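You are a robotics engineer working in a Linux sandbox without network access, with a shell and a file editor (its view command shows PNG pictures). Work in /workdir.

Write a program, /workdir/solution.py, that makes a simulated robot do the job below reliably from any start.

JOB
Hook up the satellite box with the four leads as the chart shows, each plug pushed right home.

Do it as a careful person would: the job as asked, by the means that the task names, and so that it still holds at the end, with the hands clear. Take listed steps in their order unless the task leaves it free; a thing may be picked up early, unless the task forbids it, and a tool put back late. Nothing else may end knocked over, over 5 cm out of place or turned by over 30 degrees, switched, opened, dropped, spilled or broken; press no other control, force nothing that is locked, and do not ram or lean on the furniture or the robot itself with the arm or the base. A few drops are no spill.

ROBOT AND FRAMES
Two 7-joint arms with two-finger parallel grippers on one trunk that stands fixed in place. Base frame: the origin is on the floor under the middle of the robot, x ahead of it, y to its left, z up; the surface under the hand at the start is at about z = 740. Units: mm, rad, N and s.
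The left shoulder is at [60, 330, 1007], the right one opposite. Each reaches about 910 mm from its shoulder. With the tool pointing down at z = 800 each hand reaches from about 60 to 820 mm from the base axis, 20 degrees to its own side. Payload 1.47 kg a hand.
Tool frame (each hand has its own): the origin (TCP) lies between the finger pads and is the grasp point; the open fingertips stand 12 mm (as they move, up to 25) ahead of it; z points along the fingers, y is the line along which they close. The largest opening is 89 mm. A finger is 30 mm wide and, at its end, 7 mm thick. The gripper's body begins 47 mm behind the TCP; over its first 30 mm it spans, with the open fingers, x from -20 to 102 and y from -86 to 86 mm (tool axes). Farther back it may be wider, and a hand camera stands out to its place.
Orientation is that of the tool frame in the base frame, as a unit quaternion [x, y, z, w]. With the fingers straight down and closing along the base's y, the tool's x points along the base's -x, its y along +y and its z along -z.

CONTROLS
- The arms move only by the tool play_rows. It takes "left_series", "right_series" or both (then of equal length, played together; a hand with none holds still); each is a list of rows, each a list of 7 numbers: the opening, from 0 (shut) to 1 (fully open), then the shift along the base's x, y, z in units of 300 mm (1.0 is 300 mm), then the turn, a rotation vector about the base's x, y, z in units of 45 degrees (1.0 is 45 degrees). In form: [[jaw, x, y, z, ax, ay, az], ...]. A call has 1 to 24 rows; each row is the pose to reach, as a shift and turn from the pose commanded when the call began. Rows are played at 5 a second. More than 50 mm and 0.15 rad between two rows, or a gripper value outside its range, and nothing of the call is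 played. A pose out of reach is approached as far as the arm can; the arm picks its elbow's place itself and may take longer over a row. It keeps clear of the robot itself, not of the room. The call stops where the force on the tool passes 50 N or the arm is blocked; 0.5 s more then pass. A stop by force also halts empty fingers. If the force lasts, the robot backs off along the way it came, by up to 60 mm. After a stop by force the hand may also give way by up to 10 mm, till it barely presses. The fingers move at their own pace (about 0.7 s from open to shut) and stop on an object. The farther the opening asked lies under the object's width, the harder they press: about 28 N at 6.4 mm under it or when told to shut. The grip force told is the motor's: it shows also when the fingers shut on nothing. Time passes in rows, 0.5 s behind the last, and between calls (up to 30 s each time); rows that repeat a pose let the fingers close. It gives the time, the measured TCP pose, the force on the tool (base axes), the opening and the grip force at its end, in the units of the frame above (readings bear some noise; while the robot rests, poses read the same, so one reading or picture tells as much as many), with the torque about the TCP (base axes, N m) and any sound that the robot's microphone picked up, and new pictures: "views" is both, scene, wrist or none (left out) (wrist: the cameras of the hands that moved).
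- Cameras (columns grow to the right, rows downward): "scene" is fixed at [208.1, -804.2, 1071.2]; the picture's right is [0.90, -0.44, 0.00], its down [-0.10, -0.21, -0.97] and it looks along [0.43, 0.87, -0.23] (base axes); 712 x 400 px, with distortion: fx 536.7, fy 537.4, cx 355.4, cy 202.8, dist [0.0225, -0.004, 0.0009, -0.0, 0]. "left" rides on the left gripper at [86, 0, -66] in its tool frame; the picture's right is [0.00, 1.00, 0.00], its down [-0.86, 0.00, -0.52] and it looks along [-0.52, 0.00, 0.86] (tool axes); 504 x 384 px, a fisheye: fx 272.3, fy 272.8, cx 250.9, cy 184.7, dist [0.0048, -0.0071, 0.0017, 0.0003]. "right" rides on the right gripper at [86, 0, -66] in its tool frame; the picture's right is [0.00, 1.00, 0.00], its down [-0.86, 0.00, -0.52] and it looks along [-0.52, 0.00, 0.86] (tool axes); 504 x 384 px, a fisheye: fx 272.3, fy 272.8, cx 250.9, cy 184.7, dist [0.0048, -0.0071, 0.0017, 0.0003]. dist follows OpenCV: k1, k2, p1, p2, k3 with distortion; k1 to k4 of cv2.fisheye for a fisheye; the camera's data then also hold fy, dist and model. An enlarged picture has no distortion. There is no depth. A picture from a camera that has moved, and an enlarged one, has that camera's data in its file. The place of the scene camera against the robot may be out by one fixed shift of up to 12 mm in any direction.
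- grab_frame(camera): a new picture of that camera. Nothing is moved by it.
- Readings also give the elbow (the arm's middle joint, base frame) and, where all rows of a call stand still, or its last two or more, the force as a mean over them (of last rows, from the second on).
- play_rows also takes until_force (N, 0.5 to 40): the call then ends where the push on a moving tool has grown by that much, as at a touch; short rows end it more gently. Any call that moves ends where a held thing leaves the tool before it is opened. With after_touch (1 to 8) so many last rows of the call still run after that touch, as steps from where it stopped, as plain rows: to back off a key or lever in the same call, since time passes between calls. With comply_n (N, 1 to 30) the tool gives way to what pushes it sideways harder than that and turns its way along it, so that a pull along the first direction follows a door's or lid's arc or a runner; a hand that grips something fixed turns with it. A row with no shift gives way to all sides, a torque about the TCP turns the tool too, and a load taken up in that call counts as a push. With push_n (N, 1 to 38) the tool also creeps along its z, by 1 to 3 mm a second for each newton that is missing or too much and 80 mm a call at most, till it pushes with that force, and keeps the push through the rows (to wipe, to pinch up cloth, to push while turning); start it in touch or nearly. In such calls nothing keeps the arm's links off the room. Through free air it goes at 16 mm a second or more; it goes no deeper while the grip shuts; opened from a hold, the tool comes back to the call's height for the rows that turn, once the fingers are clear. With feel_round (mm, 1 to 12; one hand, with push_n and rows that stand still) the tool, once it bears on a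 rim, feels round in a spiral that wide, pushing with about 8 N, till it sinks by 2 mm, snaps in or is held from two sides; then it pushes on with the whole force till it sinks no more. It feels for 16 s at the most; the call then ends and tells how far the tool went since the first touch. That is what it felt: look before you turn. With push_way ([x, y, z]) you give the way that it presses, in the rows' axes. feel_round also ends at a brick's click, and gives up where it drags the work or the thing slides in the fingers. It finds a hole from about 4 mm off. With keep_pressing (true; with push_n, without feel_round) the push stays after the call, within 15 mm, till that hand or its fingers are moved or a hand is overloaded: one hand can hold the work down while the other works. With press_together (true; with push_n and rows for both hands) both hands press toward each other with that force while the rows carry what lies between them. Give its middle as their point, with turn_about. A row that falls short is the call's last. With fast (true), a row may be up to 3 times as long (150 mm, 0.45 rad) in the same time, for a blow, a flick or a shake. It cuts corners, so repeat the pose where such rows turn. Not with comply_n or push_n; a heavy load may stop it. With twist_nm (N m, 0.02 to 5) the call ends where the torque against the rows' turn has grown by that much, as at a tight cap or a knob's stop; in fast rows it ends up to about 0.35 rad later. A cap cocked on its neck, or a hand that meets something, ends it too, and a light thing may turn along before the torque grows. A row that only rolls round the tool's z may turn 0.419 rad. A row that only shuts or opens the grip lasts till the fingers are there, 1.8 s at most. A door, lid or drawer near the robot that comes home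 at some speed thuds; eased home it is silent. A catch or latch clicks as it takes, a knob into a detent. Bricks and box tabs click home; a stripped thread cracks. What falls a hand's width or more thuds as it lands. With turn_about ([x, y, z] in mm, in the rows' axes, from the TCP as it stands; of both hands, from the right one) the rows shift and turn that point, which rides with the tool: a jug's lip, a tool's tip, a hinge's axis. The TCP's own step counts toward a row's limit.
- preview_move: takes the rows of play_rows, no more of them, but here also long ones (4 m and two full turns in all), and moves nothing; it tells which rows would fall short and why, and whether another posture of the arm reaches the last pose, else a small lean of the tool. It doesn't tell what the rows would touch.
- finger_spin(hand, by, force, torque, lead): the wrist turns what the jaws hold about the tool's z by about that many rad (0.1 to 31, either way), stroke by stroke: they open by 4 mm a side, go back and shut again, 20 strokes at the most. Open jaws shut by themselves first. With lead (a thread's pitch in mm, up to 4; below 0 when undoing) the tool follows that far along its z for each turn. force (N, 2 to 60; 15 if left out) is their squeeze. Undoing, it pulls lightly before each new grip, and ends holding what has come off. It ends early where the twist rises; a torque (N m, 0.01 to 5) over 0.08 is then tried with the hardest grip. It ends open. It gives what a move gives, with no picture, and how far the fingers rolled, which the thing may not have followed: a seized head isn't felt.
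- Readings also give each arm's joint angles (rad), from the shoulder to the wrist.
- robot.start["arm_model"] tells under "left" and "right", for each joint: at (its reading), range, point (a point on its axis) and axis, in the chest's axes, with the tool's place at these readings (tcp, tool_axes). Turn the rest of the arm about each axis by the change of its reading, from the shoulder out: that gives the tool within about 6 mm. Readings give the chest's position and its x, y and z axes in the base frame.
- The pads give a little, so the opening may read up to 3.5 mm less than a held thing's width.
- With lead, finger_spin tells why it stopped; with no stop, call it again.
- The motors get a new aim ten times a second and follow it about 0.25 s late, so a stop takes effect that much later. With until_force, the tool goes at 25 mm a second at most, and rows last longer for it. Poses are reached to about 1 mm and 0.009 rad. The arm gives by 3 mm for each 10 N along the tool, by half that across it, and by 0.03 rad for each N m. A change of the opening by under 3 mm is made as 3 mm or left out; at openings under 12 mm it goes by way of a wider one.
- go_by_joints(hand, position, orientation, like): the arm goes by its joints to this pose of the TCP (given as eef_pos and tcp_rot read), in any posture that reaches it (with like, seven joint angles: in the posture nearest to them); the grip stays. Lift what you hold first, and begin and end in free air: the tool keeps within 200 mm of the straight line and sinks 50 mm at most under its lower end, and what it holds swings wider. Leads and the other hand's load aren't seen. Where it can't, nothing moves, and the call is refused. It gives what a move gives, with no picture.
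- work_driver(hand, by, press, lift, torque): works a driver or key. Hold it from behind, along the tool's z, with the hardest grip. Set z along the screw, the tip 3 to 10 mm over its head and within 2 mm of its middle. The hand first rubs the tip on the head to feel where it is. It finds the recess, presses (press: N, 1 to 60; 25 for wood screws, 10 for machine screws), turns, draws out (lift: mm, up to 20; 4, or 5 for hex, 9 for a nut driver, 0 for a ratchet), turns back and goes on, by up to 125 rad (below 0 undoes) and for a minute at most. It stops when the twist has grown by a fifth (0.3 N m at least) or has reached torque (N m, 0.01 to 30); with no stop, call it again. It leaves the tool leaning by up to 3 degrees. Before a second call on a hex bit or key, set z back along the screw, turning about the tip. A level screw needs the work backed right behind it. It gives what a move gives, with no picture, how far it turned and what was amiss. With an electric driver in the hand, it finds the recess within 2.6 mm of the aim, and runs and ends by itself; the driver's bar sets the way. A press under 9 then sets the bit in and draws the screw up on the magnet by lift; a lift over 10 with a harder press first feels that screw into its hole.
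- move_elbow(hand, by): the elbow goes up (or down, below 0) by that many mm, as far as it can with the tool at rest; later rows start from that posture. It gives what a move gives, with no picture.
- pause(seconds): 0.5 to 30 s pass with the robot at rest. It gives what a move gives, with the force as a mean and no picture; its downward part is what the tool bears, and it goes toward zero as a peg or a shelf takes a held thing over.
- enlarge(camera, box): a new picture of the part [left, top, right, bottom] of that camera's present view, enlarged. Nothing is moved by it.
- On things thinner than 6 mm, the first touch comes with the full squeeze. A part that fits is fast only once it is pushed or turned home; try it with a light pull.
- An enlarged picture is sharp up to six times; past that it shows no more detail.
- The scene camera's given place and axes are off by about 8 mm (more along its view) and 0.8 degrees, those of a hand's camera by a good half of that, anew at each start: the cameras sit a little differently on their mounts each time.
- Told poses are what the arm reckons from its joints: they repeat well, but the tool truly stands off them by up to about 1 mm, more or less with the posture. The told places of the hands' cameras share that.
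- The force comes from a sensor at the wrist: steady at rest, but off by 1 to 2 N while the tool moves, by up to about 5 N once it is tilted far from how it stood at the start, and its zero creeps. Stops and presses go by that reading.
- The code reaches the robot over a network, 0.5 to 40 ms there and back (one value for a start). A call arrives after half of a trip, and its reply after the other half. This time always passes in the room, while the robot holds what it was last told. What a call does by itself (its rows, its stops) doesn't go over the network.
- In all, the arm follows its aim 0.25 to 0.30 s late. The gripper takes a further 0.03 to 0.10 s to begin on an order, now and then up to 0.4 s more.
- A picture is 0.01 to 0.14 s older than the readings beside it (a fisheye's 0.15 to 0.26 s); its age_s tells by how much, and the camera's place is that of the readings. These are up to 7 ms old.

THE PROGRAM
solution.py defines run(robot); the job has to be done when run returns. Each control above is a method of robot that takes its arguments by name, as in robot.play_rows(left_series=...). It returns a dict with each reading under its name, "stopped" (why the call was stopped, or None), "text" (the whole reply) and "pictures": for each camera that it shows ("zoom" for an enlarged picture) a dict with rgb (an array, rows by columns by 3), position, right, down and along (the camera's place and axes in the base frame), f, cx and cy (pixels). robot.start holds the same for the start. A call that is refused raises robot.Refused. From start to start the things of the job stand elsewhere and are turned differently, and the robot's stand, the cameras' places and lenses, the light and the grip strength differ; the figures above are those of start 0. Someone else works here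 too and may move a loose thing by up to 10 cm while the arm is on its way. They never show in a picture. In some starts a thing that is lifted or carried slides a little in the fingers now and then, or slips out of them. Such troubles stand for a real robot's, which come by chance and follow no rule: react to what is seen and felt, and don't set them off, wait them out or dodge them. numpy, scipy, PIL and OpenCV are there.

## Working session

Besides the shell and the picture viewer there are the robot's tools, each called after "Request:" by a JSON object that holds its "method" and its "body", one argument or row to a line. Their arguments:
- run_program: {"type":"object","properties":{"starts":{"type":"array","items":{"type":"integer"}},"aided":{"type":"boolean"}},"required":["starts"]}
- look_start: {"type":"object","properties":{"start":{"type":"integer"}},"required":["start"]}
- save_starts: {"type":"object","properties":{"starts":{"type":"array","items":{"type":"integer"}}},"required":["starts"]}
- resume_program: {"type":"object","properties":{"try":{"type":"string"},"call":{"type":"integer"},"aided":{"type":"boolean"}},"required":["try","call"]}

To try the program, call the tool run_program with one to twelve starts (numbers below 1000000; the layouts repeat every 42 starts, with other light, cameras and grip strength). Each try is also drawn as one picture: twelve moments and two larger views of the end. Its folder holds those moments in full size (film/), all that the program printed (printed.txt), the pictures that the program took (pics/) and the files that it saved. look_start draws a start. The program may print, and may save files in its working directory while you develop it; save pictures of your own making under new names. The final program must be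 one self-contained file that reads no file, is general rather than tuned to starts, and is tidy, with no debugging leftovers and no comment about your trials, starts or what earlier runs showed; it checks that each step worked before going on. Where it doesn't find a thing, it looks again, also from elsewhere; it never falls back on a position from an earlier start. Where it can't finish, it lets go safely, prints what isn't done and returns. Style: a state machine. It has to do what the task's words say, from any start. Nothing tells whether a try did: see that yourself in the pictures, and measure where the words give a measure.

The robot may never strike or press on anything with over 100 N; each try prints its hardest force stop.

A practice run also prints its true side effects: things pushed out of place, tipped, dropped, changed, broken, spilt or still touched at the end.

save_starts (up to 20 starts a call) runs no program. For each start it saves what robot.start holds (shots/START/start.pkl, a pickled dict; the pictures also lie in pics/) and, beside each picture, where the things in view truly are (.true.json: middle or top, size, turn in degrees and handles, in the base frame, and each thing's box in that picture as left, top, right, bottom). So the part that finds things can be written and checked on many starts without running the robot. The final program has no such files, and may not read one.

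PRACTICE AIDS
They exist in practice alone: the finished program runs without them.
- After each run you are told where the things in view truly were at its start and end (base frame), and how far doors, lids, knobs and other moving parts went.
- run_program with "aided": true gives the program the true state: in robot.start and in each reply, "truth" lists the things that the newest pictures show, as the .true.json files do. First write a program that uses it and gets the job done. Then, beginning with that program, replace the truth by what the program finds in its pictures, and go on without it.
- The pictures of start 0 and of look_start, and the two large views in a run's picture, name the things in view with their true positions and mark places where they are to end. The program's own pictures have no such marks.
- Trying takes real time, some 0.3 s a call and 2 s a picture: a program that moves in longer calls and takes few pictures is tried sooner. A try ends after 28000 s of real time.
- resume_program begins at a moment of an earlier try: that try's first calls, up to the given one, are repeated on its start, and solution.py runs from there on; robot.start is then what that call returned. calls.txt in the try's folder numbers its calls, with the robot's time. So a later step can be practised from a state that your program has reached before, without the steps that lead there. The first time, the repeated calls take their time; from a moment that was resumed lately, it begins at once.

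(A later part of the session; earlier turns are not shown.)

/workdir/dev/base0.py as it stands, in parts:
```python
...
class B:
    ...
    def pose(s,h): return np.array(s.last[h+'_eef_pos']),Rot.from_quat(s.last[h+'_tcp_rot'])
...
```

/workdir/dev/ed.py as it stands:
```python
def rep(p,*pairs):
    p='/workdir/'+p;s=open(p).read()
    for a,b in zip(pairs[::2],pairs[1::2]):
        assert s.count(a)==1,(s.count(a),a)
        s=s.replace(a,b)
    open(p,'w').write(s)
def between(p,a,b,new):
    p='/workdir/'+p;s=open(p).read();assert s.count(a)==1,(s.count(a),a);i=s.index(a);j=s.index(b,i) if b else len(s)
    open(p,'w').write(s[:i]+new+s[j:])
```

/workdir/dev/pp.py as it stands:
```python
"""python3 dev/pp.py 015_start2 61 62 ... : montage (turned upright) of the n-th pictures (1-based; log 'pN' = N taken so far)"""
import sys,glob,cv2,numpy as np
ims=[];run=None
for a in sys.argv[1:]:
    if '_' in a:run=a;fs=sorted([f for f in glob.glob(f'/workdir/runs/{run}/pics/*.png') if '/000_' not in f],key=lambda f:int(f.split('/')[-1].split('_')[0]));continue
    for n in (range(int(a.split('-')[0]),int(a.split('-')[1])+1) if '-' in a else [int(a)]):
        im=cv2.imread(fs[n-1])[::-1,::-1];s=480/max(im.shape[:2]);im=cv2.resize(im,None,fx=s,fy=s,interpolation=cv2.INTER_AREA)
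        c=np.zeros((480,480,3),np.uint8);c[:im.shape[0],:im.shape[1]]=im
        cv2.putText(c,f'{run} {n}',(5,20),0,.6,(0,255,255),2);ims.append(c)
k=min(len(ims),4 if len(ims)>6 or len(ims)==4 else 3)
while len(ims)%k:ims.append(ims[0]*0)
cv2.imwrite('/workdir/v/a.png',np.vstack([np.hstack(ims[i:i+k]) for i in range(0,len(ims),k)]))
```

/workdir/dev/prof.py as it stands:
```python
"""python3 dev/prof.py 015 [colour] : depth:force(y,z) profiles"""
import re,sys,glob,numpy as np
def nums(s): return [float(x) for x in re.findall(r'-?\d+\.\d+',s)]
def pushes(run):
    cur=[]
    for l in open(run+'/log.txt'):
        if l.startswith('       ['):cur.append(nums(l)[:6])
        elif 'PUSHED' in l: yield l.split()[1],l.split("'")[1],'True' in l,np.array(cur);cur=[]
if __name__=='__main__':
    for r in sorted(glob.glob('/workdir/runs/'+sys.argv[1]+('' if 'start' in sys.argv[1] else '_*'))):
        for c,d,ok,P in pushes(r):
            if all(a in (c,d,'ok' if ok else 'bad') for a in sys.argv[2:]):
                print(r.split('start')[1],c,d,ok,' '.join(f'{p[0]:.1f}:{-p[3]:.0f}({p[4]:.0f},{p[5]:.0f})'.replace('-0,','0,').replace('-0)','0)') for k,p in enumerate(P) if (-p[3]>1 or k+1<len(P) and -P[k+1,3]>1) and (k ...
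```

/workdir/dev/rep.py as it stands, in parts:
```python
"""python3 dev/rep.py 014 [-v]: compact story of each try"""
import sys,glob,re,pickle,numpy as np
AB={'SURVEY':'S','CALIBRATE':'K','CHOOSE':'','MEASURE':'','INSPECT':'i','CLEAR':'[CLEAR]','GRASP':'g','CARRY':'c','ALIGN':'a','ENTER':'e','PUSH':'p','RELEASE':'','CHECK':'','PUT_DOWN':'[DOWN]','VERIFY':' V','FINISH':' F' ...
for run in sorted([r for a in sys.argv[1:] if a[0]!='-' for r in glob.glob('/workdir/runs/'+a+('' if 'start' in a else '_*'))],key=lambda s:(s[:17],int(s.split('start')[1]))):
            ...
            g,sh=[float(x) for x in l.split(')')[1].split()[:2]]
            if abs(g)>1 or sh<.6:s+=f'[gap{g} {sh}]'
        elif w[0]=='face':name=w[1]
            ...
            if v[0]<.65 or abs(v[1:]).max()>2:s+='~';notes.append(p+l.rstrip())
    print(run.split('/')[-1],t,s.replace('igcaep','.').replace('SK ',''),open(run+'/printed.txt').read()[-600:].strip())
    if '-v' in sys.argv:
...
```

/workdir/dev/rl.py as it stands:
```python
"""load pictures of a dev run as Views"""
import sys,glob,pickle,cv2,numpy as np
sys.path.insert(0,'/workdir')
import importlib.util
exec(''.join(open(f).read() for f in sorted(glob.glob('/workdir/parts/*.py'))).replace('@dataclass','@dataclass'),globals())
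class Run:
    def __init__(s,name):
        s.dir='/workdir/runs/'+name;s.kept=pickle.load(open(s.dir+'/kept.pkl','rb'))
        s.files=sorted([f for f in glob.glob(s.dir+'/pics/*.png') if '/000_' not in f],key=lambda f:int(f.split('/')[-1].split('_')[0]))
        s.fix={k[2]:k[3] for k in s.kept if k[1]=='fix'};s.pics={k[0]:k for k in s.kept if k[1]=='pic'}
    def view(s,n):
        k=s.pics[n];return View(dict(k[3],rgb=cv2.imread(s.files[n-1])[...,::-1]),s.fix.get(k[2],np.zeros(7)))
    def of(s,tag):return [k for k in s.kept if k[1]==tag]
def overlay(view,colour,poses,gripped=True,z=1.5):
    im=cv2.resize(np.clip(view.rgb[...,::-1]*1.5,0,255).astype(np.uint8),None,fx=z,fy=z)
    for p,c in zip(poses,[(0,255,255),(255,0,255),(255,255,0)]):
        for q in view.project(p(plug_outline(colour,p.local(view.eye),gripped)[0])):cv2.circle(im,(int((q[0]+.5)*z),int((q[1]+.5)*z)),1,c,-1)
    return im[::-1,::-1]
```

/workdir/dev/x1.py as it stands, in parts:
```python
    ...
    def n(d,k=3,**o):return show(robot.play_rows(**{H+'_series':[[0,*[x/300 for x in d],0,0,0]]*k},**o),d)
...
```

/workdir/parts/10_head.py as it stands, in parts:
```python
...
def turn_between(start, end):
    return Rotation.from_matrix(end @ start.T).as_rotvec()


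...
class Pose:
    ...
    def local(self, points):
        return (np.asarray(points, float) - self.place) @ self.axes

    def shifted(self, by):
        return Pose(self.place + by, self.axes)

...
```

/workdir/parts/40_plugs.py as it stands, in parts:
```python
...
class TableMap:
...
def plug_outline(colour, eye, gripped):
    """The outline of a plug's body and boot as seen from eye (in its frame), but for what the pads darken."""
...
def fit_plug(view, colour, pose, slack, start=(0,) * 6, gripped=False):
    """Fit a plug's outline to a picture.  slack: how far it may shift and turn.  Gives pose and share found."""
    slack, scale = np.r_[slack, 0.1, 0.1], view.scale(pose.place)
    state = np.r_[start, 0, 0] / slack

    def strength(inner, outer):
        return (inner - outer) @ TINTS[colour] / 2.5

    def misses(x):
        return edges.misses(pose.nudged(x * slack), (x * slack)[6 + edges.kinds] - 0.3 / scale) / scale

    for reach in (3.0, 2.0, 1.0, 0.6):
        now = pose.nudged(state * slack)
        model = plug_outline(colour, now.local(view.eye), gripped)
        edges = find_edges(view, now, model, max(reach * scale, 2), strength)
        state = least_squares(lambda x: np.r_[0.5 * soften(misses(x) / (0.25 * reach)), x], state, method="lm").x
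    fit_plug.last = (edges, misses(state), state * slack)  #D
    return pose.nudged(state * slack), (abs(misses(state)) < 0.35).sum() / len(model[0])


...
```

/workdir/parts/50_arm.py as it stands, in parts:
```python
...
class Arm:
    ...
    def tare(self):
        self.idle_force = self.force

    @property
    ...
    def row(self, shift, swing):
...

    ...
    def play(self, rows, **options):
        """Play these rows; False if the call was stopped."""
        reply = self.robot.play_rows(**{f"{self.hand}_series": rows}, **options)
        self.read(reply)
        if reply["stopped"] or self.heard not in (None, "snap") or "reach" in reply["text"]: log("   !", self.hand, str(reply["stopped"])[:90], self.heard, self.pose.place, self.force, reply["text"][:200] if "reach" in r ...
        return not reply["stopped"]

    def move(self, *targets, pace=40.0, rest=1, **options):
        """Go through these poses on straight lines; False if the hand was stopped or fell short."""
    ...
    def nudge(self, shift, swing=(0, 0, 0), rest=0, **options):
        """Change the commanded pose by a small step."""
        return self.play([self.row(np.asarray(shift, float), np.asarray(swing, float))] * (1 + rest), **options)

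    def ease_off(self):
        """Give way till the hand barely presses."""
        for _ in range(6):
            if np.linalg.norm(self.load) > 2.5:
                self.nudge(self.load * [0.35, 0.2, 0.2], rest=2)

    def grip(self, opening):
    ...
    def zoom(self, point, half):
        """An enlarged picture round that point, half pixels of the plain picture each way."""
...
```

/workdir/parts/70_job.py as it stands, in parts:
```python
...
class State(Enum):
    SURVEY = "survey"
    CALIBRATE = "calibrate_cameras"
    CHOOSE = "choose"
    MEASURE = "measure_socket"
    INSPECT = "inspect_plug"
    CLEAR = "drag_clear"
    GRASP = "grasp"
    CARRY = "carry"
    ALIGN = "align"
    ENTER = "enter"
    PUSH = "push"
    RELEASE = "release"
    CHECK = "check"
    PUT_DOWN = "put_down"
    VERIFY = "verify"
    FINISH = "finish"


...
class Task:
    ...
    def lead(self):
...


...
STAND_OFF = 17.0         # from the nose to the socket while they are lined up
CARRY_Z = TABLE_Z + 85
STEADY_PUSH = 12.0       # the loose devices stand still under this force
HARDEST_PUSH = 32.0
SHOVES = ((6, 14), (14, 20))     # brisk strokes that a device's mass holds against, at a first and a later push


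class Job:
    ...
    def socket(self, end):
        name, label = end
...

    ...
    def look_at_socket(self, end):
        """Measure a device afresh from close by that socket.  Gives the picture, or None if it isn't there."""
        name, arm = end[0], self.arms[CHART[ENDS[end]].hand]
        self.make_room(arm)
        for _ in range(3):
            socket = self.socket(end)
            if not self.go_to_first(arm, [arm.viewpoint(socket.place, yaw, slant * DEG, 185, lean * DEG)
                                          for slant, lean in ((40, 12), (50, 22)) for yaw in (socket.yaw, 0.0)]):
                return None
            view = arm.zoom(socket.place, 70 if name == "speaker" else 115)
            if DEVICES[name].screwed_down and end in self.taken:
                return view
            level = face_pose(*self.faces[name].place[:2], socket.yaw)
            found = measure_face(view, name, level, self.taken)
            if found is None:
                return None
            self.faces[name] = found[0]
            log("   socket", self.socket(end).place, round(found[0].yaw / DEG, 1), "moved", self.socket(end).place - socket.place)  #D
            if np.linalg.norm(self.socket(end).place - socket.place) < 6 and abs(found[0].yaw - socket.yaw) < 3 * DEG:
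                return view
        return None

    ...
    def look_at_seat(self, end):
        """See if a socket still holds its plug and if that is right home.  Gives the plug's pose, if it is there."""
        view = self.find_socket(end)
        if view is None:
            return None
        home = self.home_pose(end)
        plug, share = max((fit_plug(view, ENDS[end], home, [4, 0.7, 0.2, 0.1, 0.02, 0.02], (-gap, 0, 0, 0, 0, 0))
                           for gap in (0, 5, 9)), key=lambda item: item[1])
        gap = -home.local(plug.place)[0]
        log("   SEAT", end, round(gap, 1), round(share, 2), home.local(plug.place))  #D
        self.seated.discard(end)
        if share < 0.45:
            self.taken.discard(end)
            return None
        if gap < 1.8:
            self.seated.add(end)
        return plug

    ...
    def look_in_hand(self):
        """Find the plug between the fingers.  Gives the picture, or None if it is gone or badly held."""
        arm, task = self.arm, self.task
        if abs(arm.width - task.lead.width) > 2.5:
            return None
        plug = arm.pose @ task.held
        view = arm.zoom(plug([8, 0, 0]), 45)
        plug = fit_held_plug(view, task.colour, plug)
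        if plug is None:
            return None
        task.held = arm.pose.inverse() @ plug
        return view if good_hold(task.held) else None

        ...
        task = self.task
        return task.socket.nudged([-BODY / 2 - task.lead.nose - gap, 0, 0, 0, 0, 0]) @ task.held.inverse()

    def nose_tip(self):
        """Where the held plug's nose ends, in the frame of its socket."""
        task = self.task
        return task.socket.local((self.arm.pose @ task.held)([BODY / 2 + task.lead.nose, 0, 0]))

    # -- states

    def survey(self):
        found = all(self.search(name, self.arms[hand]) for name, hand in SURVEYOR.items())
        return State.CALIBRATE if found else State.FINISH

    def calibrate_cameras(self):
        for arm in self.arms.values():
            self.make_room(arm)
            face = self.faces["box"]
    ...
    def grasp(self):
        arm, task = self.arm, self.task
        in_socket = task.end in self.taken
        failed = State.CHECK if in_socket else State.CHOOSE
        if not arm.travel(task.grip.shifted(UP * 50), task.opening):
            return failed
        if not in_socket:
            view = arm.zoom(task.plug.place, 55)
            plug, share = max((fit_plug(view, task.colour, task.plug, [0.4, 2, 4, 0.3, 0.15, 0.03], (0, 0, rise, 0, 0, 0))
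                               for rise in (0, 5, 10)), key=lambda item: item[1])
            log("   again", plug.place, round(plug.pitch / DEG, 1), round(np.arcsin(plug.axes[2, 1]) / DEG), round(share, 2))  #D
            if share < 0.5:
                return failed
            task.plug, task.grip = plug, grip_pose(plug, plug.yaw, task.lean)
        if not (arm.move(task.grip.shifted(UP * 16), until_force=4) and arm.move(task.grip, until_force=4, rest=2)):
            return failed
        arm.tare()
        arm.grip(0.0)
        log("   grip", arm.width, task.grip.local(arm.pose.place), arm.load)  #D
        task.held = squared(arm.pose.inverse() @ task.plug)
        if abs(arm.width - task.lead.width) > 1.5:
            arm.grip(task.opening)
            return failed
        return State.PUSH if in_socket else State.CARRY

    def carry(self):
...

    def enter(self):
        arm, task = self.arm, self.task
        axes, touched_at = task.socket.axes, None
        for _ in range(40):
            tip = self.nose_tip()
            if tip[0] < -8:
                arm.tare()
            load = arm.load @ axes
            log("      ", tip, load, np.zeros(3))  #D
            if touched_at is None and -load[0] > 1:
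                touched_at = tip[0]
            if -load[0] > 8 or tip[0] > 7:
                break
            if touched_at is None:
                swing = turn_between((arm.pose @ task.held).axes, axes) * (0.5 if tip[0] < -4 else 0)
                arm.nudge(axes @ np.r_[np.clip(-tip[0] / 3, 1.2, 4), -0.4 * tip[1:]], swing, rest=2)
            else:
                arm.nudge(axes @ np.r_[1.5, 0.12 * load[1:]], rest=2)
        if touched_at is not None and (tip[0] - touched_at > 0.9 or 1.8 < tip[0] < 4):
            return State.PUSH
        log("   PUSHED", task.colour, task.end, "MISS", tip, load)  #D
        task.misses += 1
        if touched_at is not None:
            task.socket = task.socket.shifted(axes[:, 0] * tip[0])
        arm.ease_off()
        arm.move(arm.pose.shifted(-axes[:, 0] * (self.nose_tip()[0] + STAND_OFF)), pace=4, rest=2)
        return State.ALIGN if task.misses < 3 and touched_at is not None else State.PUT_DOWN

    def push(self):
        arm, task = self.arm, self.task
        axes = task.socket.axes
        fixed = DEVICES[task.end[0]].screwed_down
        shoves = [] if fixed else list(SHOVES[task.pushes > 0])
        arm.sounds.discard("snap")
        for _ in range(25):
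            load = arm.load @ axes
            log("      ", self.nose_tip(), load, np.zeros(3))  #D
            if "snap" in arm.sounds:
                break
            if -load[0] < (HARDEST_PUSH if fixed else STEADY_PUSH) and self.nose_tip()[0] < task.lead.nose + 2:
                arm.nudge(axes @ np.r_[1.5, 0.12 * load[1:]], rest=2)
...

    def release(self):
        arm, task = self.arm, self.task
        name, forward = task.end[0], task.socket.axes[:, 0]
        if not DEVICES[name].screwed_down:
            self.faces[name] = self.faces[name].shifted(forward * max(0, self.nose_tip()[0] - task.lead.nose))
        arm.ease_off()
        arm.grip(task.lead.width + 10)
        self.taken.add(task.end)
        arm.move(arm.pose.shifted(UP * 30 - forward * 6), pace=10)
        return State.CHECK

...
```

Request:
{"method": "resume_program", "body": {
  "try": "015_start2",
  "call": 647
}}

```text
start 2: the program ran to its end; ended at 823 s after 18 calls; force stops 0; side effects: sat green lead b is still touched; picture: runs/018_start2/film.png
truly, at the start (base frame, mm): red lead middle [276.0, 364.0, 742.0]; red plug middle [412.0, 495.0, 746.0], turned -96.0 degrees; red plug middle [380.0, 206.0, 746.0], turned -96.0 degrees; white lead middle [323.0, 371.0, 743.0]; white plug middle [421.0, 431.0, 747.0], turned -102.0 degrees; white plug middle [387.0, 275.0, 747.0], turned -102.0 degrees; yellow lead middle [323.0, -76.0, 743.0]; yellow plug middle [389.0, 19.0, 746.0], turned -79.0 degrees; yellow plug middle [420.0, -138.0, 746.0], turned -79.0 degrees; green lead middle [314.0, -39.0, 742.0]; green plug middle [439.0, 137.0, 746.0], turned -90.0 degrees; green plug middle [442.0, -213.0, 746.0], turned -90.0 degrees; portable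 television middle [588.0, -109.0, 835.0], turned -95.0 degrees; satellite box middle [604.0, 152.0, 772.0], turned -92.0 degrees; speaker middle [573.0, -283.0, 780.0], turned -92.0 degrees; hook-up chart middle [825.0, 220.0, 909.0], turned -90.0 degrees
truly, at the end (base frame, mm): red lead middle [437.0, 323.0, 750.0]; red plug middle [519.0, 467.0, 776.0], turned -90.0 degrees; red plug middle [594.0, 181.0, 772.0], turned -99.0 degrees; white lead middle [491.0, 336.0, 762.0]; white plug middle [518.0, 413.0, 776.0], turned -90.0 degrees; white plug middle [620.0, 274.0, 776.0], turned -102.0 degrees; yellow lead middle [449.0, 8.0, 762.0]; yellow plug middle [564.0, 40.0, 775.0], turned -106.0 degrees; yellow plug middle [494.0, -70.0, 776.0], turned -95.0 degrees; green lead middle [419.0, -79.0, 751.0]; green plug middle [579.0, 87.0, 776.0], turned -103.0 degrees; green plug middle [489.0, -285.0, 777.0], turned -91.0 degrees; speaker middle [572.0, -286.0, 780.0], turned -90.0 degrees; portable television middle [588.0, -109.0, 835.0], turned -95.0 degrees
 [0. 0. 0.] [-14.5  -0.5   3.2] [0.09, 0.17, 0.03] snap None
[1, 0, 0.3] [1.4 0.3 0. ] [-14.8  -0.9   3.1] [0.03, 0.2, 0.0] None None
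[1, 0, 0.3] [1.4 0.3 0. ] [-14.7  -0.9   3.1] [0.06, 0.19, 0.01] None None
[1, 0, 0.3] [2.4 0.2 0.2] [-14.9  -0.7   1.6] [0.11, 0.22, 0.08] None None
[1, 0, 0.3] [2.9 0.4 0.3] [-12.8  -0.9  -0.7] [0.16, 0.27, 0.09] None None
[-0.8, 0, -0.2] [2.9 0.4 0.3] [-12.6  -1.   -0.7] [0.16, 0.28, 0.09] None None
[-0.8, 0, -0.2] [3.  0.3 0.3] [-8.8  0.1 -3.6] [0.2, 0.3, 0.13] None None
[-0.8, 0, -0.2] [2.9 0.3 0.2] [-8.8 -0.7 -0.7] [0.18, 0.31, 0.11] None None
[-0.8, 0, -0.2] [2.9 0.2 0.2] [-5.9 -0.5 -3.1] [0.18, 0.32, 0.12] None None
[-0.8, 0, -0.2] [2.9 0.2 0.2] [-5.3 -0.4 -3.9] [0.19, 0.3, 0.11] None None
[-0.8, 0, -0.2] [2.9 0.2 0.2] [-3.4 -0.1 -6.7] [0.21, 0.33, 0.12] None None
[-0.8, 0, -0.2] [2.8 0.2 0.1] [-3.3 -0.4 -5. ] [0.19, 0.3, 0.13] None None
[-0.8, 0, -0.2] [3.  0.  0.2] [-1.7  0.7 -7.4] [0.18, 0.4, 0.16] None None
[-0.8, 0, -0.2] [3.  0.  0.3] [-2.8  0.1 -7.1] [0.18, 0.39, 0.15] None None
[-0.8, 0, -0.2] [ 3.2 -0.1  0.7] [-0.   0.1 -8.2] [0.17, 0.34, 0.15] None None
[-0.8, 0, -0.2] [ 3.2 -0.1  0.9] [ 2.6 -0.1 -8.9] [0.16, 0.28, 0.14] None None
[-0.8, 0, -0.2] [ 2.1 -1.3  0.5] [ 3.3 -0.3 -8.9] [0.14, 0.29, 0.12] None None
[-0.8, 0, -0.2] [ 1.5 -1.   0.9] [ 3.1 -0.6 -8.6] [0.1, 0.2, 0.04] None None
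[-0.8, 0, -0.2] [ 0.7 -1.8  0.6] [ 3.3 -0.5 -8.7] [0.11, 0.17, 0.07] None None
```

```bash
cd /workdir
cd dev; python3 - <<'E'
from ed import *
rep('parts/40_plugs.py','''    state = np.r_[start, 0, 0] / slack
''','''    state = np.r_[start, 0, 0] / slack
    expected = len(plug_outline(colour, pose.local(view.eye), gripped)[0])
''','(abs(misses(state)) < 0.35).sum() / len(model[0])','(abs(misses(state)) < 0.35).sum() / max(len(model[0]), expected)')
rep('parts/50_arm.py','''        self.idle_force = self.force
''','''        """Take the hand as bearing no load now."""
        self.idle_force, self.aim = self.force, self.pose.place
''','''        return self.play([self.row(np.asarray(shift''','''        self.aim = self.aim + shift
        return self.play([self.row(np.asarray(shift''','''        for _ in range(6):
            if np.linalg.norm(self.load) > 2.5:
                self.nudge(self.load * [0.35, 0.2, 0.2], rest=2)
''','''        self.nudge(0.8 * (self.pose.place - self.aim), rest=2)
        for _ in range(4):
            if np.linalg.norm(self.load) > 3:
                self.nudge(self.load * [0.35, 0.2, 0.2], rest=2)
''','reply["text"][:200] if "reach" in reply["text"] else ""','[l for l in reply["text"].split("\\n") if "reach" in l]')
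rep('parts/70_job.py','arm.zoom(plug([8, 0, 0]), 45)','arm.zoom(plug.place, 49)','''STEADY_PUSH = 12.0       # the loose devices stand still under this force
HARDEST_PUSH = 32.0
SHOVES = ((6, 14), (14, 20))     # brisk strokes that a device's mass holds against, at a first and a later push
''','''STEADY_PUSH = 9.0        # the loose devices stand still under this force
HARDEST_PUSH = 27.0
SHOVES = ((7, 14), (13,), (19,))     # brisk strokes that a device's mass holds against, for each push in turn
''','''    PUSH = "push"
''','''    WITHDRAW = "withdraw"
    PUSH = "push"
''','gap < 1.8','gap < 0.7','''    # -- states
''','''    def press(self, force):
        """Feed the plug in, giving way sideways, till it is pushed with that force or should be home."""
        arm, task = self.arm, self.task
        for _ in range(40):
            depth, load = self.nose_tip()[0], arm.load @ task.socket.axes
            log("      ", self.nose_tip(), load)  #D
            askew = np.linalg.norm(load[1:]) > max(2.0, -0.2 * load[0])
            enough = -load[0] > force or depth > task.lead.nose + 1.5
            if enough and not askew:
                return
            feed = 0.0 if enough or askew else 2.0 if depth > 4 else 1.3
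            arm.nudge(task.socket.axes @ np.r_[feed, 0.2 * load[1:]], rest=2)

    # -- states
''','''        return State.PUSH if in_socket else State.CARRY
''','''        if not in_socket:
            return State.CARRY
        return State.PUSH if self.nose_tip()[0] > 4 else State.WITHDRAW
''')
between('parts/70_job.py','    def enter(self):','    def release(self):','''    def enter(self):
        arm, task = self.arm, self.task
        axes = task.socket.axes
        for _ in range(30):
            tip = self.nose_tip()
            if tip[0] < -8:
                arm.tare()
            log("      ", tip, arm.load @ axes)  #D
            if -arm.load @ axes[:, 0] > 1 or tip[0] > 8:
                break
            swing = turn_between((arm.pose @ task.held).axes, axes) * (0.5 if tip[0] < -4 else 0)
            arm.nudge(axes @ np.r_[np.clip(-tip[0] / 3, 1.2, 4), 0.4 * ([0, 0.2] - tip[1:])], swing, rest=2)
        if tip[0] < 8:
            self.press(STEADY_PUSH)
            depth = self.nose_tip()[0]
            if depth - tip[0] > 0.9 or 1.6 < depth < 4:
                return State.PUSH
        log("   PUSHED", task.colour, task.end, "MISS", self.nose_tip(), arm.load @ axes)  #D
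        return State.WITHDRAW

    def withdraw(self):
        arm, task = self.arm, self.task
        task.misses += 1
        arm.ease_off()
        arm.move(arm.pose.shifted(-task.socket.axes[:, 0] * (self.nose_tip()[0] + STAND_OFF)), pace=4, rest=2)
        self.taken.discard(task.end)
        return State.ALIGN if task.misses < 3 else State.PUT_DOWN

    def push(self):
        arm, task = self.arm, self.task
        for stroke in () if DEVICES[task.end[0]].screwed_down else SHOVES[task.pushes]:
            self.press(STEADY_PUSH)
            if "snap" not in arm.sounds:
                log("    shove", stroke)  #D
                arm.nudge(task.socket.axes[:, 0] * stroke, rest=3, fast=True)
        self.press(HARDEST_PUSH + 5 * task.pushes)
        log("   PUSHED", task.colour, task.end, "snap" in arm.sounds, self.nose_tip(), arm.load)  #D
        arm.sounds.discard("snap")
        return State.RELEASE

''')
rep('dev/rep.py',"'PUSH':'p',","'PUSH':'p','WITHDRAW':'w',","abs(g)>1 or","abs(g)>.5 or","""            v=np.array([float(x) for x in re.findall(r'-?\\d+\\.\\d+',l)])
        elif w[0]=='!'""","""            v=np.array([float(x) for x in re.findall(r'-?\\d+\\.\\d+',l.split('mid')[1])]);first.setdefault(name,v);last[name]=v
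        elif w[0]=='!'""","""'SK ',''),""","""'SK ',''),' slid',*[f'{n[0]}{np.linalg.norm((last[n]-first[n])[:2]):.0f}' for n in sorted(first) if n!='outlet'],""")
rep('parts/70_job.py','self.socket(end).place - socket.place)  #D','self.socket(end).place - socket.place, "mid", found[0]([DEVICES[name].size[1] / 2, 0, 0]))  #D')
E
cd ..; sh dev/build.sh
```

```text
(no output)
```

Request:
{"method": "run_program", "body": {
  "starts": [2,0,9,17],
  "aided": true
}}

```text
start 2: the program ran to its end; ended at 584 s after 505 calls; force stops 0; side effects: none; picture: runs/019_start2/film.png
truly, at the start (base frame, mm): red lead middle [276.0, 364.0, 742.0]; red plug middle [412.0, 495.0, 746.0], turned -96.0 degrees; red plug middle [380.0, 206.0, 746.0], turned -96.0 degrees; white lead middle [323.0, 371.0, 743.0]; white plug middle [421.0, 431.0, 747.0], turned -102.0 degrees; white plug middle [387.0, 275.0, 747.0], turned -102.0 degrees; yellow lead middle [323.0, -76.0, 743.0]; yellow plug middle [389.0, 19.0, 746.0], turned -79.0 degrees; yellow plug middle [420.0, -138.0, 746.0], turned -79.0 degrees; green lead middle [314.0, -39.0, 742.0]; green plug middle [439.0, 137.0, 746.0], turned -90.0 degrees; green plug middle [442.0, -213.0, 746.0], turned -90.0 degrees; portable television middle [588.0, -109.0, 835.0], turned -95.0 degrees; satellite box middle [604.0, 152.0, 772.0], turned -92.0 degrees; speaker middle [573.0, -283.0, 780.0], turned -92.0 degrees; hook-up chart middle [825.0, 220.0, 909.0], turned -90.0 degrees
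truly, at the end (base frame, mm): red lead middle [398.0, 324.0, 753.0]; red plug middle [520.0, 467.0, 776.0], turned -90.0 degrees; red plug middle [519.0, 182.0, 776.0], turned -92.0 degrees; white lead middle [436.0, 346.0, 762.0]; white plug middle [519.0, 413.0, 776.0], turned -91.0 degrees; white plug middle [522.0, 278.0, 776.0], turned -92.0 degrees; yellow lead middle [419.0, -9.0, 761.0]; yellow plug middle [513.0, 36.0, 776.0], turned -93.0 degrees; yellow plug middle [496.0, -69.0, 776.0], turned -95.0 degrees; green lead middle [383.0, -90.0, 751.0]; green plug middle [518.0, 86.0, 776.0], turned -92.0 degrees; green plug middle [494.0, -281.0, 776.0], turned -92.0 degrees; speaker middle [577.0, -284.0, 780.0], turned -92.0 degrees; portable television middle [590.0, -108.0, 835.0], turned -96.0 degrees

start 0: the program ran to its end; ended at 690 s after 585 calls; force stops 0; side effects: none; picture: runs/019_start0/film.png
truly, at the start (base frame, mm): red lead middle [531.0, 350.0, 742.0]; red plug middle [685.0, 458.0, 746.0], turned -105.0 degrees; red plug middle [609.0, 178.0, 746.0], turned -105.0 degrees; white lead middle [455.0, 260.0, 744.0]; white plug middle [553.0, 321.0, 748.0], turned -101.0 degrees; white plug middle [521.0, 166.0, 747.0], turned -101.0 degrees; yellow lead middle [510.0, -28.0, 743.0]; yellow plug middle [601.0, 42.0, 746.0], turned -95.0 degrees; yellow plug middle [583.0, -116.0, 746.0], turned -96.0 degrees; green lead middle [379.0, -105.0, 717.0]; green plug middle [515.0, 56.0, 748.0], turned -94.0 degrees; green plug middle [480.0, -289.0, 748.0], turned -97.0 degrees; portable television middle [766.0, -200.0, 835.0], turned -90.0 degrees; satellite box middle [746.0, 60.0, 772.0], turned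 -88.0 degrees
truly, at the end (base frame, mm): red lead middle [559.0, 235.0, 754.0]; red plug middle [670.0, 367.0, 776.0], turned -90.0 degrees; red plug middle [662.0, 85.0, 776.0], turned -89.0 degrees; white lead middle [580.0, 245.0, 759.0]; white plug middle [670.0, 313.0, 776.0], turned -90.0 degrees; white plug middle [659.0, 180.0, 776.0], turned -88.0 degrees; yellow lead middle [582.0, -117.0, 762.0]; yellow plug middle [665.0, -61.0, 776.0], turned -89.0 degrees; yellow plug middle [671.0, -169.0, 776.0], turned -90.0 degrees; green lead middle [587.0, -209.0, 751.0]; green plug middle [666.0, -11.0, 776.0], turned -88.0 degrees; green plug middle [746.0, -379.0, 776.0], turned -83.0 degrees

start 9: the program ran to its end; ended at 770 s after 635 calls; force stops 0; side effects: none; picture: runs/019_start9/film.png
truly, at the start (base frame, mm): red lead middle [289.0, 273.0, 743.0]; red plug middle [407.0, 425.0, 746.0], turned -89.0 degrees; red plug middle [413.0, 137.0, 746.0], turned -85.0 degrees; white lead middle [297.0, 191.0, 743.0]; white plug middle [394.0, 257.0, 747.0], turned -98.0 degrees; white plug middle [365.0, 102.0, 747.0], turned -96.0 degrees; yellow lead middle [382.0, -217.0, 743.0]; yellow plug middle [430.0, -112.0, 746.0], turned -69.0 degrees; yellow plug middle [489.0, -261.0, 746.0], turned -69.0 degrees; green lead middle [270.0, -67.0, 738.0]; green plug middle [456.0, 63.0, 746.0], turned -113.0 degrees; green plug middle [322.0, -260.0, 746.0], turned -113.0 degrees; portable television middle [634.0, -163.0, 835.0], turned -95.0 degrees; satellite box middle [598.0, 107.0, 772.0], turned -90.0 degrees; speaker middle [652.0, -340.0, 780.0], turned -100.0 degrees; hook-up chart middle [811.0, 165.0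, 909.0], turned -91.0 degrees
truly, at the end (base frame, mm): red lead middle [428.0, 262.0, 753.0]; red plug middle [520.0, 417.0, 776.0], turned -90.0 degrees; red plug middle [544.0, 131.0, 776.0], turned -86.0 degrees; white lead middle [447.0, 287.0, 758.0]; white plug middle [519.0, 363.0, 776.0], turned -89.0 degrees; white plug middle [537.0, 226.0, 776.0], turned -83.0 degrees; yellow lead middle [462.0, -65.0, 761.0]; yellow plug middle [553.0, -14.0, 776.0], turned -88.0 degrees; yellow plug middle [542.0, -123.0, 776.0], turned -95.0 degrees; green lead middle [437.0, -159.0, 753.0]; green plug middle [553.0, 36.0, 776.0], turned -86.0 degrees; green plug middle [573.0, -325.0, 776.0], turned -100.0 degrees; speaker middle [655.0, -340.0, 780.0], turned -100.0 degrees; portable television middle [636.0, -163.0, 835.0], turned -96.0 degrees

start 17: the program ran to its end; ended at 757 s after 594 calls; force stops 0; side effects: none; picture: runs/019_start17/film.png
truly, at the start (base frame, mm): red lead middle [473.0, 181.0, 742.0]; red plug middle [597.0, 322.0, 746.0], turned -91.0 degrees; red plug middle [590.0, 33.0, 746.0], turned -91.0 degrees; white lead middle [538.0, 183.0, 743.0]; white plug middle [636.0, 242.0, 747.0], turned -103.0 degrees; white plug middle [600.0, 86.0, 747.0], turned -103.0 degrees; yellow lead middle [489.0, -179.0, 743.0]; yellow plug middle [575.0, -102.0, 746.0], turned -92.0 degrees; yellow plug middle [569.0, -262.0, 746.0], turned -92.0 degrees; green lead middle [367.0, -185.0, 712.0]; green plug middle [482.0, -12.0, 748.0], turned -88.0 degrees; green plug middle [484.0, -356.0, 748.0], turned -91.0 degrees
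truly, at the end (base frame, mm): red lead middle [567.0, 161.0, 752.0]; red plug middle [670.0, 317.0, 776.0], turned -90.0 degrees; red plug middle [698.0, 34.0, 776.0], turned -78.0 degrees; white lead middle [591.0, 188.0, 762.0]; white plug middle [669.0, 263.0, 776.0], turned -90.0 degrees; white plug middle [678.0, 128.0, 776.0], turned -78.0 degrees; yellow lead middle [615.0, -147.0, 760.0]; yellow plug middle [727.0, -108.0, 776.0], turned -80.0 degrees; yellow plug middle [671.0, -210.0, 776.0], turned -99.0 degrees; green lead middle [579.0, -229.0, 752.0]; green plug middle [720.0, -59.0, 776.0], turned -78.0 degrees; green plug middle [700.0, -417.0, 776.0], turned -105.0 degrees
```

```bash
cd /workdir; python3 dev/rep.py 019 -v
```

```text
019_start0 t686 Wo:.* Yb:i?gcaep>* Yt:.>* Gb:igc~aep>* Rb:.>* Ro:i?[CLEAR]?? Gs:.* Ro:i[CLEAR]? Wb:i[CLEAR] Wb:.>* Ro:.* V????[search][search][search] F  slid b8 s3 t1 
      p28   reach? [657.6  44.2 871.8] right hand would fall short: row 1 (row 1: the arm is stretched; short by 17.0 mm and 0.052 rad; no clear posture reaches the last pose from here; it does with the tool turned by [0.367, -0.367, -0.052] rad about the base axes)
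      p48   held 0.98 [-0.1  0.0 -2.2] [0.0 0.3 0.2]
      p65   reach? [741.7 456.3 873.1] left hand would fall short: row 1 (row 1: joint 7 at its end (1 is at the shoulder); short by 11.0 mm and 0.035 rad; no clear posture reaches the last pose from here; it does with the tool turned by [0.0, -0.262, 0.0] rad about th
      p66   reach? [684.4 452.8 767.0] left hand would fall short: row 1, 2 (row 1: joint 7 at its end (1 is at the shoulder); short by 36.0 mm and 2.461 rad; another posture of the arm reaches the last pose)
      p66   reach? [677.3 449.1 767.0] left hand would fall short: row 1, 2 (row 1: joint 7 at its end (1 is at the shoulder); short by 42.0 mm and 2.461 rad; another posture of the arm reaches the last pose)
      p78   reach? [681.0 451.0 767.0] left hand would fall short: row 1, 2 (row 1: joint 7 at its end (1 is at the shoulder); short by 39.0 mm and 2.618 rad; another posture of the arm reaches the last pose)
      p97   reach? [ 740.3 -379.4  870.6] right hand would fall short: row 1 (row 1: joint 3, 7 at its end (1 is at the shoulder); short by 155.0 mm and 0.052 rad; another posture of the arm reaches the last pose)
      p97   reach? [ 740.1 -376.8  870.6] right hand would fall short: row 1 (row 1: joint 3, 7 at its end (1 is at the shoulder); short by 96.0 mm and 0.017 rad; another posture of the arm reaches the last pose)
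019_start2 t582 SK!! Wo:.* Wb:igca~ep>* Yb:igca~ep>* Yt:.>* Gb:.>* Rb:i?gcaep>* Ro:.* Gs:.>* V F  slid b5 s4 t2 
      p4   ! left None None [397.4 238.9 914.6] [-0.3 -0.3  0.0] ["left hand out of reach, approached as far as the arm can: row 1 (row 1: the arm would meet the robot's body; short by 20.0 mm and 0.035 rad)"
      p4   ! right None None [362.8  63.9 898.6] [0.4 0.3 0.5] ['right hand out of reach, approached as far as the arm can: row 9 (row 9: the arm would meet the other arm; short by 16.0 mm and 0.035 rad)']
      p28   held 0.94 [ 0.1  0.1 -0.2] [-0.0 -3.6  0.0]
      p37   held 0.99 [ 0.0  0.1 -0.4] [-0.0 -2.2  0.1]
      p59   reach? [525.3 179.7 800.9] left hand would fall short: row 2 (row 2: the arm would meet the robot's body; short by 95.0 mm and 0.0 rad; another posture of the arm reaches the last pose)
019_start9 t767 SK!! Yt:igca~ep>* Yb:igca~ep>>* Wo:i?gca~e[MISS]wae[MISS]waep*[gap-0.6 0.87] Wb:igc~[DOWN] Gb:.>>*[gap0.9 0.9]gp>[NOSNAP] Gs:.>* Ro:igca~ep* Wb:igc~[DOWN] Wb:igc~[DOWN] Rb:.>* Wb:i[CLEAR]! Wb:.>>* V F  slid b38 s3 t2 
      p4   ! left None None [382.4 219.4 908.2] [-0.9 -0.6 -0.3] ["left hand out of reach, approached as far as the arm can: row 2 (row 2: the arm would meet the robot's body; short by 29.0 mm and 0.035 rad)"
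      p4   ! left None None [469.2 156.9 867.4] [-0.6 -0.4 -0.1] ['left hand out of reach, approached as far as the arm can: row 5 (row 5: joint 7 at its end (1 is at the shoulder); short by 12.0 mm and 0.157
      p21   held 0.99 [-0.0 -0.0 -1.0] [ 0.0 -3.5  0.0]
      p30   held 0.96 [ 0.0 -0.2 -0.6] [ 0.0 -2.8 -0.0]
      p37   reach? [526.9 362.5 799.5] left hand would fall short: row 2 (row 2: the arm would meet the robot's body; short by 5.0 mm and 0.0 rad; another posture of the arm reaches the last pose)
      p40   held 0.71 [ 0.1 -0.1  1.9] [-0.0 -4.7 -0.0]
      p51   held 0.72 [ 0.4 -0.1  1.8] [-0.1 11.0 -0.6]
      p75   held 0.98 [ 0.0 -0.2 -0.1] [ 0.0 -2.7  0.0]
019_start17 t754 Yb:.>>*[gap0.6 0.92] Wb:.>* Wo:.* Yt:.>>*[gap1.1 0.92]gp>[NOSNAP] Gb:igc~aep>>[NOSNAP][search][search][search][search][gap3.6 0.89]gp>[NOSNAP][gap1.7 0.9]gp>*[search][search][search][search] Rb:.>>* Ro:.*[gap-0.6 0.9] Gs:.>* V F  slid b52 s3 t23 
      p55   held 0.92 [-0.1 -0.4 -2.5] [-0.0 -0.2  0.1]
```

```bash
cd /workdir; grep -n "held\|^CARRY\|^ALIGN\|again\|drag\|pinch\|  plug \|!" runs/019_start9/log.txt | cut -c1-100 | head -100
```

```text
7:   ! left None None [382.4 219.4 908.2] [-0.9 -0.6 -0.3] ["left hand out of reach, approached as f
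8:   ! left None None [469.2 156.9 867.4] [-0.6 -0.4 -0.1] ['left hand out of reach, approached as f
23:   plug [ 489.1 -261.0  744.9] 21 0.95 35
25:   again [ 489.3 -261.2  746.2] 0.2 0 0.93
27:CARRY ('yellow', ('television', 'VIDEO')) @54 p20 t68
28:   held 0.91 [0.1 0.1 0.6] [0.1 0.2 0.0]
29:ALIGN ('yellow', ('television', 'VIDEO')) @57 p21 t79
30:   held 0.99 [-0.0 -0.0 -1.0] [ 0.0 -3.5  0.0]
32:   held 0.99 [ 0.0  0.1 -0.2] [ 0.0 -0.0 -0.0]
71:   plug [454.1 -42.2 745.1] -24 0.95 35
73:   again [454.2 -42.0 745.9] 0.4 0 0.97
75:CARRY ('yellow', ('box', 'VIDEO')) @107 p29 t133
76:   held 1.0 [0.1 0.1 1.2] [0.0 0.4 0.0]
77:ALIGN ('yellow', ('box', 'VIDEO')) @110 p30 t140
78:   held 0.96 [ 0.0 -0.2 -0.6] [ 0.0 -2.8 -0.0]
80:   held 0.97 [ 0.0  0.2 -0.1] [0.0 0.0 0.0]
121:   plug [394.0 256.9 746.7] -8 0.94 29
124:   again [393.8 256.9 747.3] -1.1 0 0.9
126:CARRY ('white', ('outlet', 'DISH')) @163 p39 t193
127:   held 0.95 [-0.0 -0.6  0.1] [ 0.0 -1.0  0.1]
128:ALIGN ('white', ('outlet', 'DISH')) @166 p40 t204
129:   held 0.71 [ 0.1 -0.1  1.9] [-0.0 -4.7 -0.0]
131:   held 0.85 [0.0 0.2 0.2] [-0.0 -0.6  0.0]
152:ALIGN ('white', ('outlet', 'DISH')) @186 p42 t228
153:   held 0.83 [-0.1 -0.1 -0.1] [0.0 0.5 0.1]
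174:ALIGN ('white', ('outlet', 'DISH')) @203 p43 t247
175:   held 0.78 [-0.1  0.1 -0.6] [-0.0  1.8  0.1]
177:   held 0.83 [-0.1 -0.1 -0.3] [-0.0  0.9  0.1]
217:   plug [364.8 120.8 747.1] -79 0.93 29
219:   again [364.4 120.6 746.8] 2.6 3 0.91
221:CARRY ('white', ('box', 'DISH IN')) @258 p51 t309
222:   held 0.72 [ 0.4 -0.1  1.8] [-0.1 11.0 -0.6]
230:   plug [454.9  64.1 745.2] -23 0.95 26
232:   again [454.9  63.9 746.8] 0.1 0 0.99
234:CARRY ('green', ('box', 'AUDIO')) @283 p57 t342
235:   held 0.98 [ 0.0 -0.4 -0.3] [-0.0  0.2  0.0]
236:ALIGN ('green', ('box', 'AUDIO')) @286 p58 t349
237:   held 0.98 [0.0 0.3 0.0] [-0.0 -0.0 -0.0]
302:   plug [ 320.4 -259.2  745.2] -23 0.94 26
304:   again [ 320.4 -259.3  746.5] 0.0 0 0.93
306:CARRY ('green', ('speaker', 'INPUT')) @359 p66 t433
307:   held 0.98 [ 0.0  0.0 -0.0] [-0.0  0.2 -0.1]
308:ALIGN ('green', ('speaker', 'INPUT')) @362 p67 t447
309:   held 0.98 [ 0.0 -0.2 -0.5] [-0.0 -1.7  0.0]
311:   held 0.98 [0.0 0.2 0.3] [-0.0 -0.1 -0.0]
354:   plug [406.8 424.7 745.7] 1 0.94 27
356:   again [406.8 424.7 746.8] -0.7 1 0.9
358:CARRY ('red', ('outlet', 'POWER')) @412 p74 t502
359:   held 0.96 [ 0.0 -0.4 -0.2] [ 0.0 -0.7  0.0]
360:ALIGN ('red', ('outlet', 'POWER')) @415 p75 t510
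361:   held 0.98 [ 0.0 -0.2 -0.1] [ 0.0 -2.7  0.0]
363:   held 0.98 [ 0.0 -0.0 -0.1] [0.0 0.0 0.0]
405:   plug [364.4 123.1 746.7] -81 0.94 29
407:   again [364.0 122.9 746.2] 2.8 3 0.86
409:CARRY ('white', ('box', 'DISH IN')) @468 p82 t568
410:   held 0.76 [-0.3 -0.2  2.3] [-0.1 11.4 -0.6]
418:   plug [363.4 123.2 746.7] -81 0.93 29
420:   again [363.3 123.2 746.3] 2.8 3 0.88
422:CARRY ('white', ('box', 'DISH IN')) @489 p87 t597
423:   held 0.8 [ 0.5 -0.6  1.8] [-0.1 11.1 -0.5]
431:   plug [431.9 147.7 746.1] -8 0.88 27
433:   again [432.0 147.9 747.5] -5.3 1 0.95
435:CARRY ('red', ('box', 'POWER')) @510 p92 t624
436:   held 0.98 [-0.0 -0.7 -0.3] [ 0.0 -0.0  0.1]
437:ALIGN ('red', ('box', 'POWER')) @513 p93 t632
438:   held 0.98 [ 0.0 -0.1  0.3] [ 0.0 -0.1  0.0]
475:   plug [371.3 134.3 746.8] -75 0.93 None
477:   drag [-60.0  -1.3  18.3] 4.0 [86.6 50.0  0.0] 0
478:   pinch 3.2 [0.6 0.6 0.0]
479:   ! left stopped in row 14 (left hand): the force on the tool changed by as much as was asked; 
486:   plug [439.4 165.2 747.0] -29 0.93 29
488:   again [439.1 165.0 747.8] -2.7 0 0.97
490:CARRY ('white', ('box', 'DISH IN')) @571 p103 t696
491:   held 0.86 [ 0.0 -0.6 -0.1] [ 0.0 -0.1  0.1]
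492:ALIGN ('white', ('box', 'DISH IN')) @574 p104 t704
493:   held 0.92 [ 0.0 -0.1  0.3] [-0.0 -0.1  0.1]
```

```bash
cd /workdir; python3 dev/pp.py 019_start9 21 22 40 41 42 44 51 52; python3 dev/prof.py 019_start9 white outlet; sed -n 128,135p runs/019_start9/log.txt;  sed -n 215,224p runs/019_start9/log.txt
```

```text
9 white outlet False 1.0:0(0,0) 1.0:4(-2,2) 1.0:2(0,0) 1.0:6(-1,2) 1.1:9(-2,2) 1.0:9(0,0) 1.1:12(-1,2)
9 white outlet False 0.6:0(0,0) 0.7:4(-1,2) 0.7:6(-1,2) 0.7:6(0,2) 0.7:5(0,0) 0.7:8(-1,1) 0.8:12(-1,2)
9 white outlet True 0.8:1(0,0) 1.0:3(0,1) 1.0:7(0,2) 1.1:10(-2,3) 2.6:7(0,2) 2.7:8(0,2) 4.4:6(-1,0) 5.2:9(-1,1) 7.3:7(0,0) 8.8:8(0,0) 8.8:14(-1,2) 8.9:19(-2,3) 8.8:18(-1,1) 8.8:22(0,2) 8.8:26(-2,3) 8.8:30(-2,3)
ALIGN ('white', ('outlet', 'DISH')) @166 p40 t204
   held 0.71 [ 0.1 -0.1  1.9] [-0.0 -4.7 -0.0]
   hole 0.55 0.73 [ 0.0  0.0 -0.4] 0.1
   held 0.85 [0.0 0.2 0.2] [-0.0 -0.6  0.0]
   hole 0.37 0.47 [0.0 0.1 0.4] -3.7
ENTER ('white', ('outlet', 'DISH')) @169 p42 t207
       [-16.2   0.4   0.4] [0.0 0.0 0.0]
       [-12.8  -0.5   0.5] [0.0 0.0 0.0]
   socket [524.8 225.4 775.2] 2.3 moved [-0.1 -0.1 -1.5] mid [604.7 106.6 775.2]
INSPECT ('white', ('box', 'DISH IN')) @249 p49 t296
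   plug [364.8 120.8 747.1] -79 0.93 29
GRASP ('white', ('box', 'DISH IN')) @253 p50 t299
   again [364.4 120.6 746.8] 2.6 3 0.91
   grip 15.2 [-0.5  0.6 -0.1] [-0.0  0.0  0.1]
CARRY ('white', ('box', 'DISH IN')) @258 p51 t309
   held 0.72 [ 0.4 -0.1  1.8] [-0.1 11.0 -0.6]
PUT_DOWN ('white', ('box', 'DISH IN')) @260 p52 t312
CHOOSE ('white', ('box', 'DISH IN')) @263 p52 t319
```

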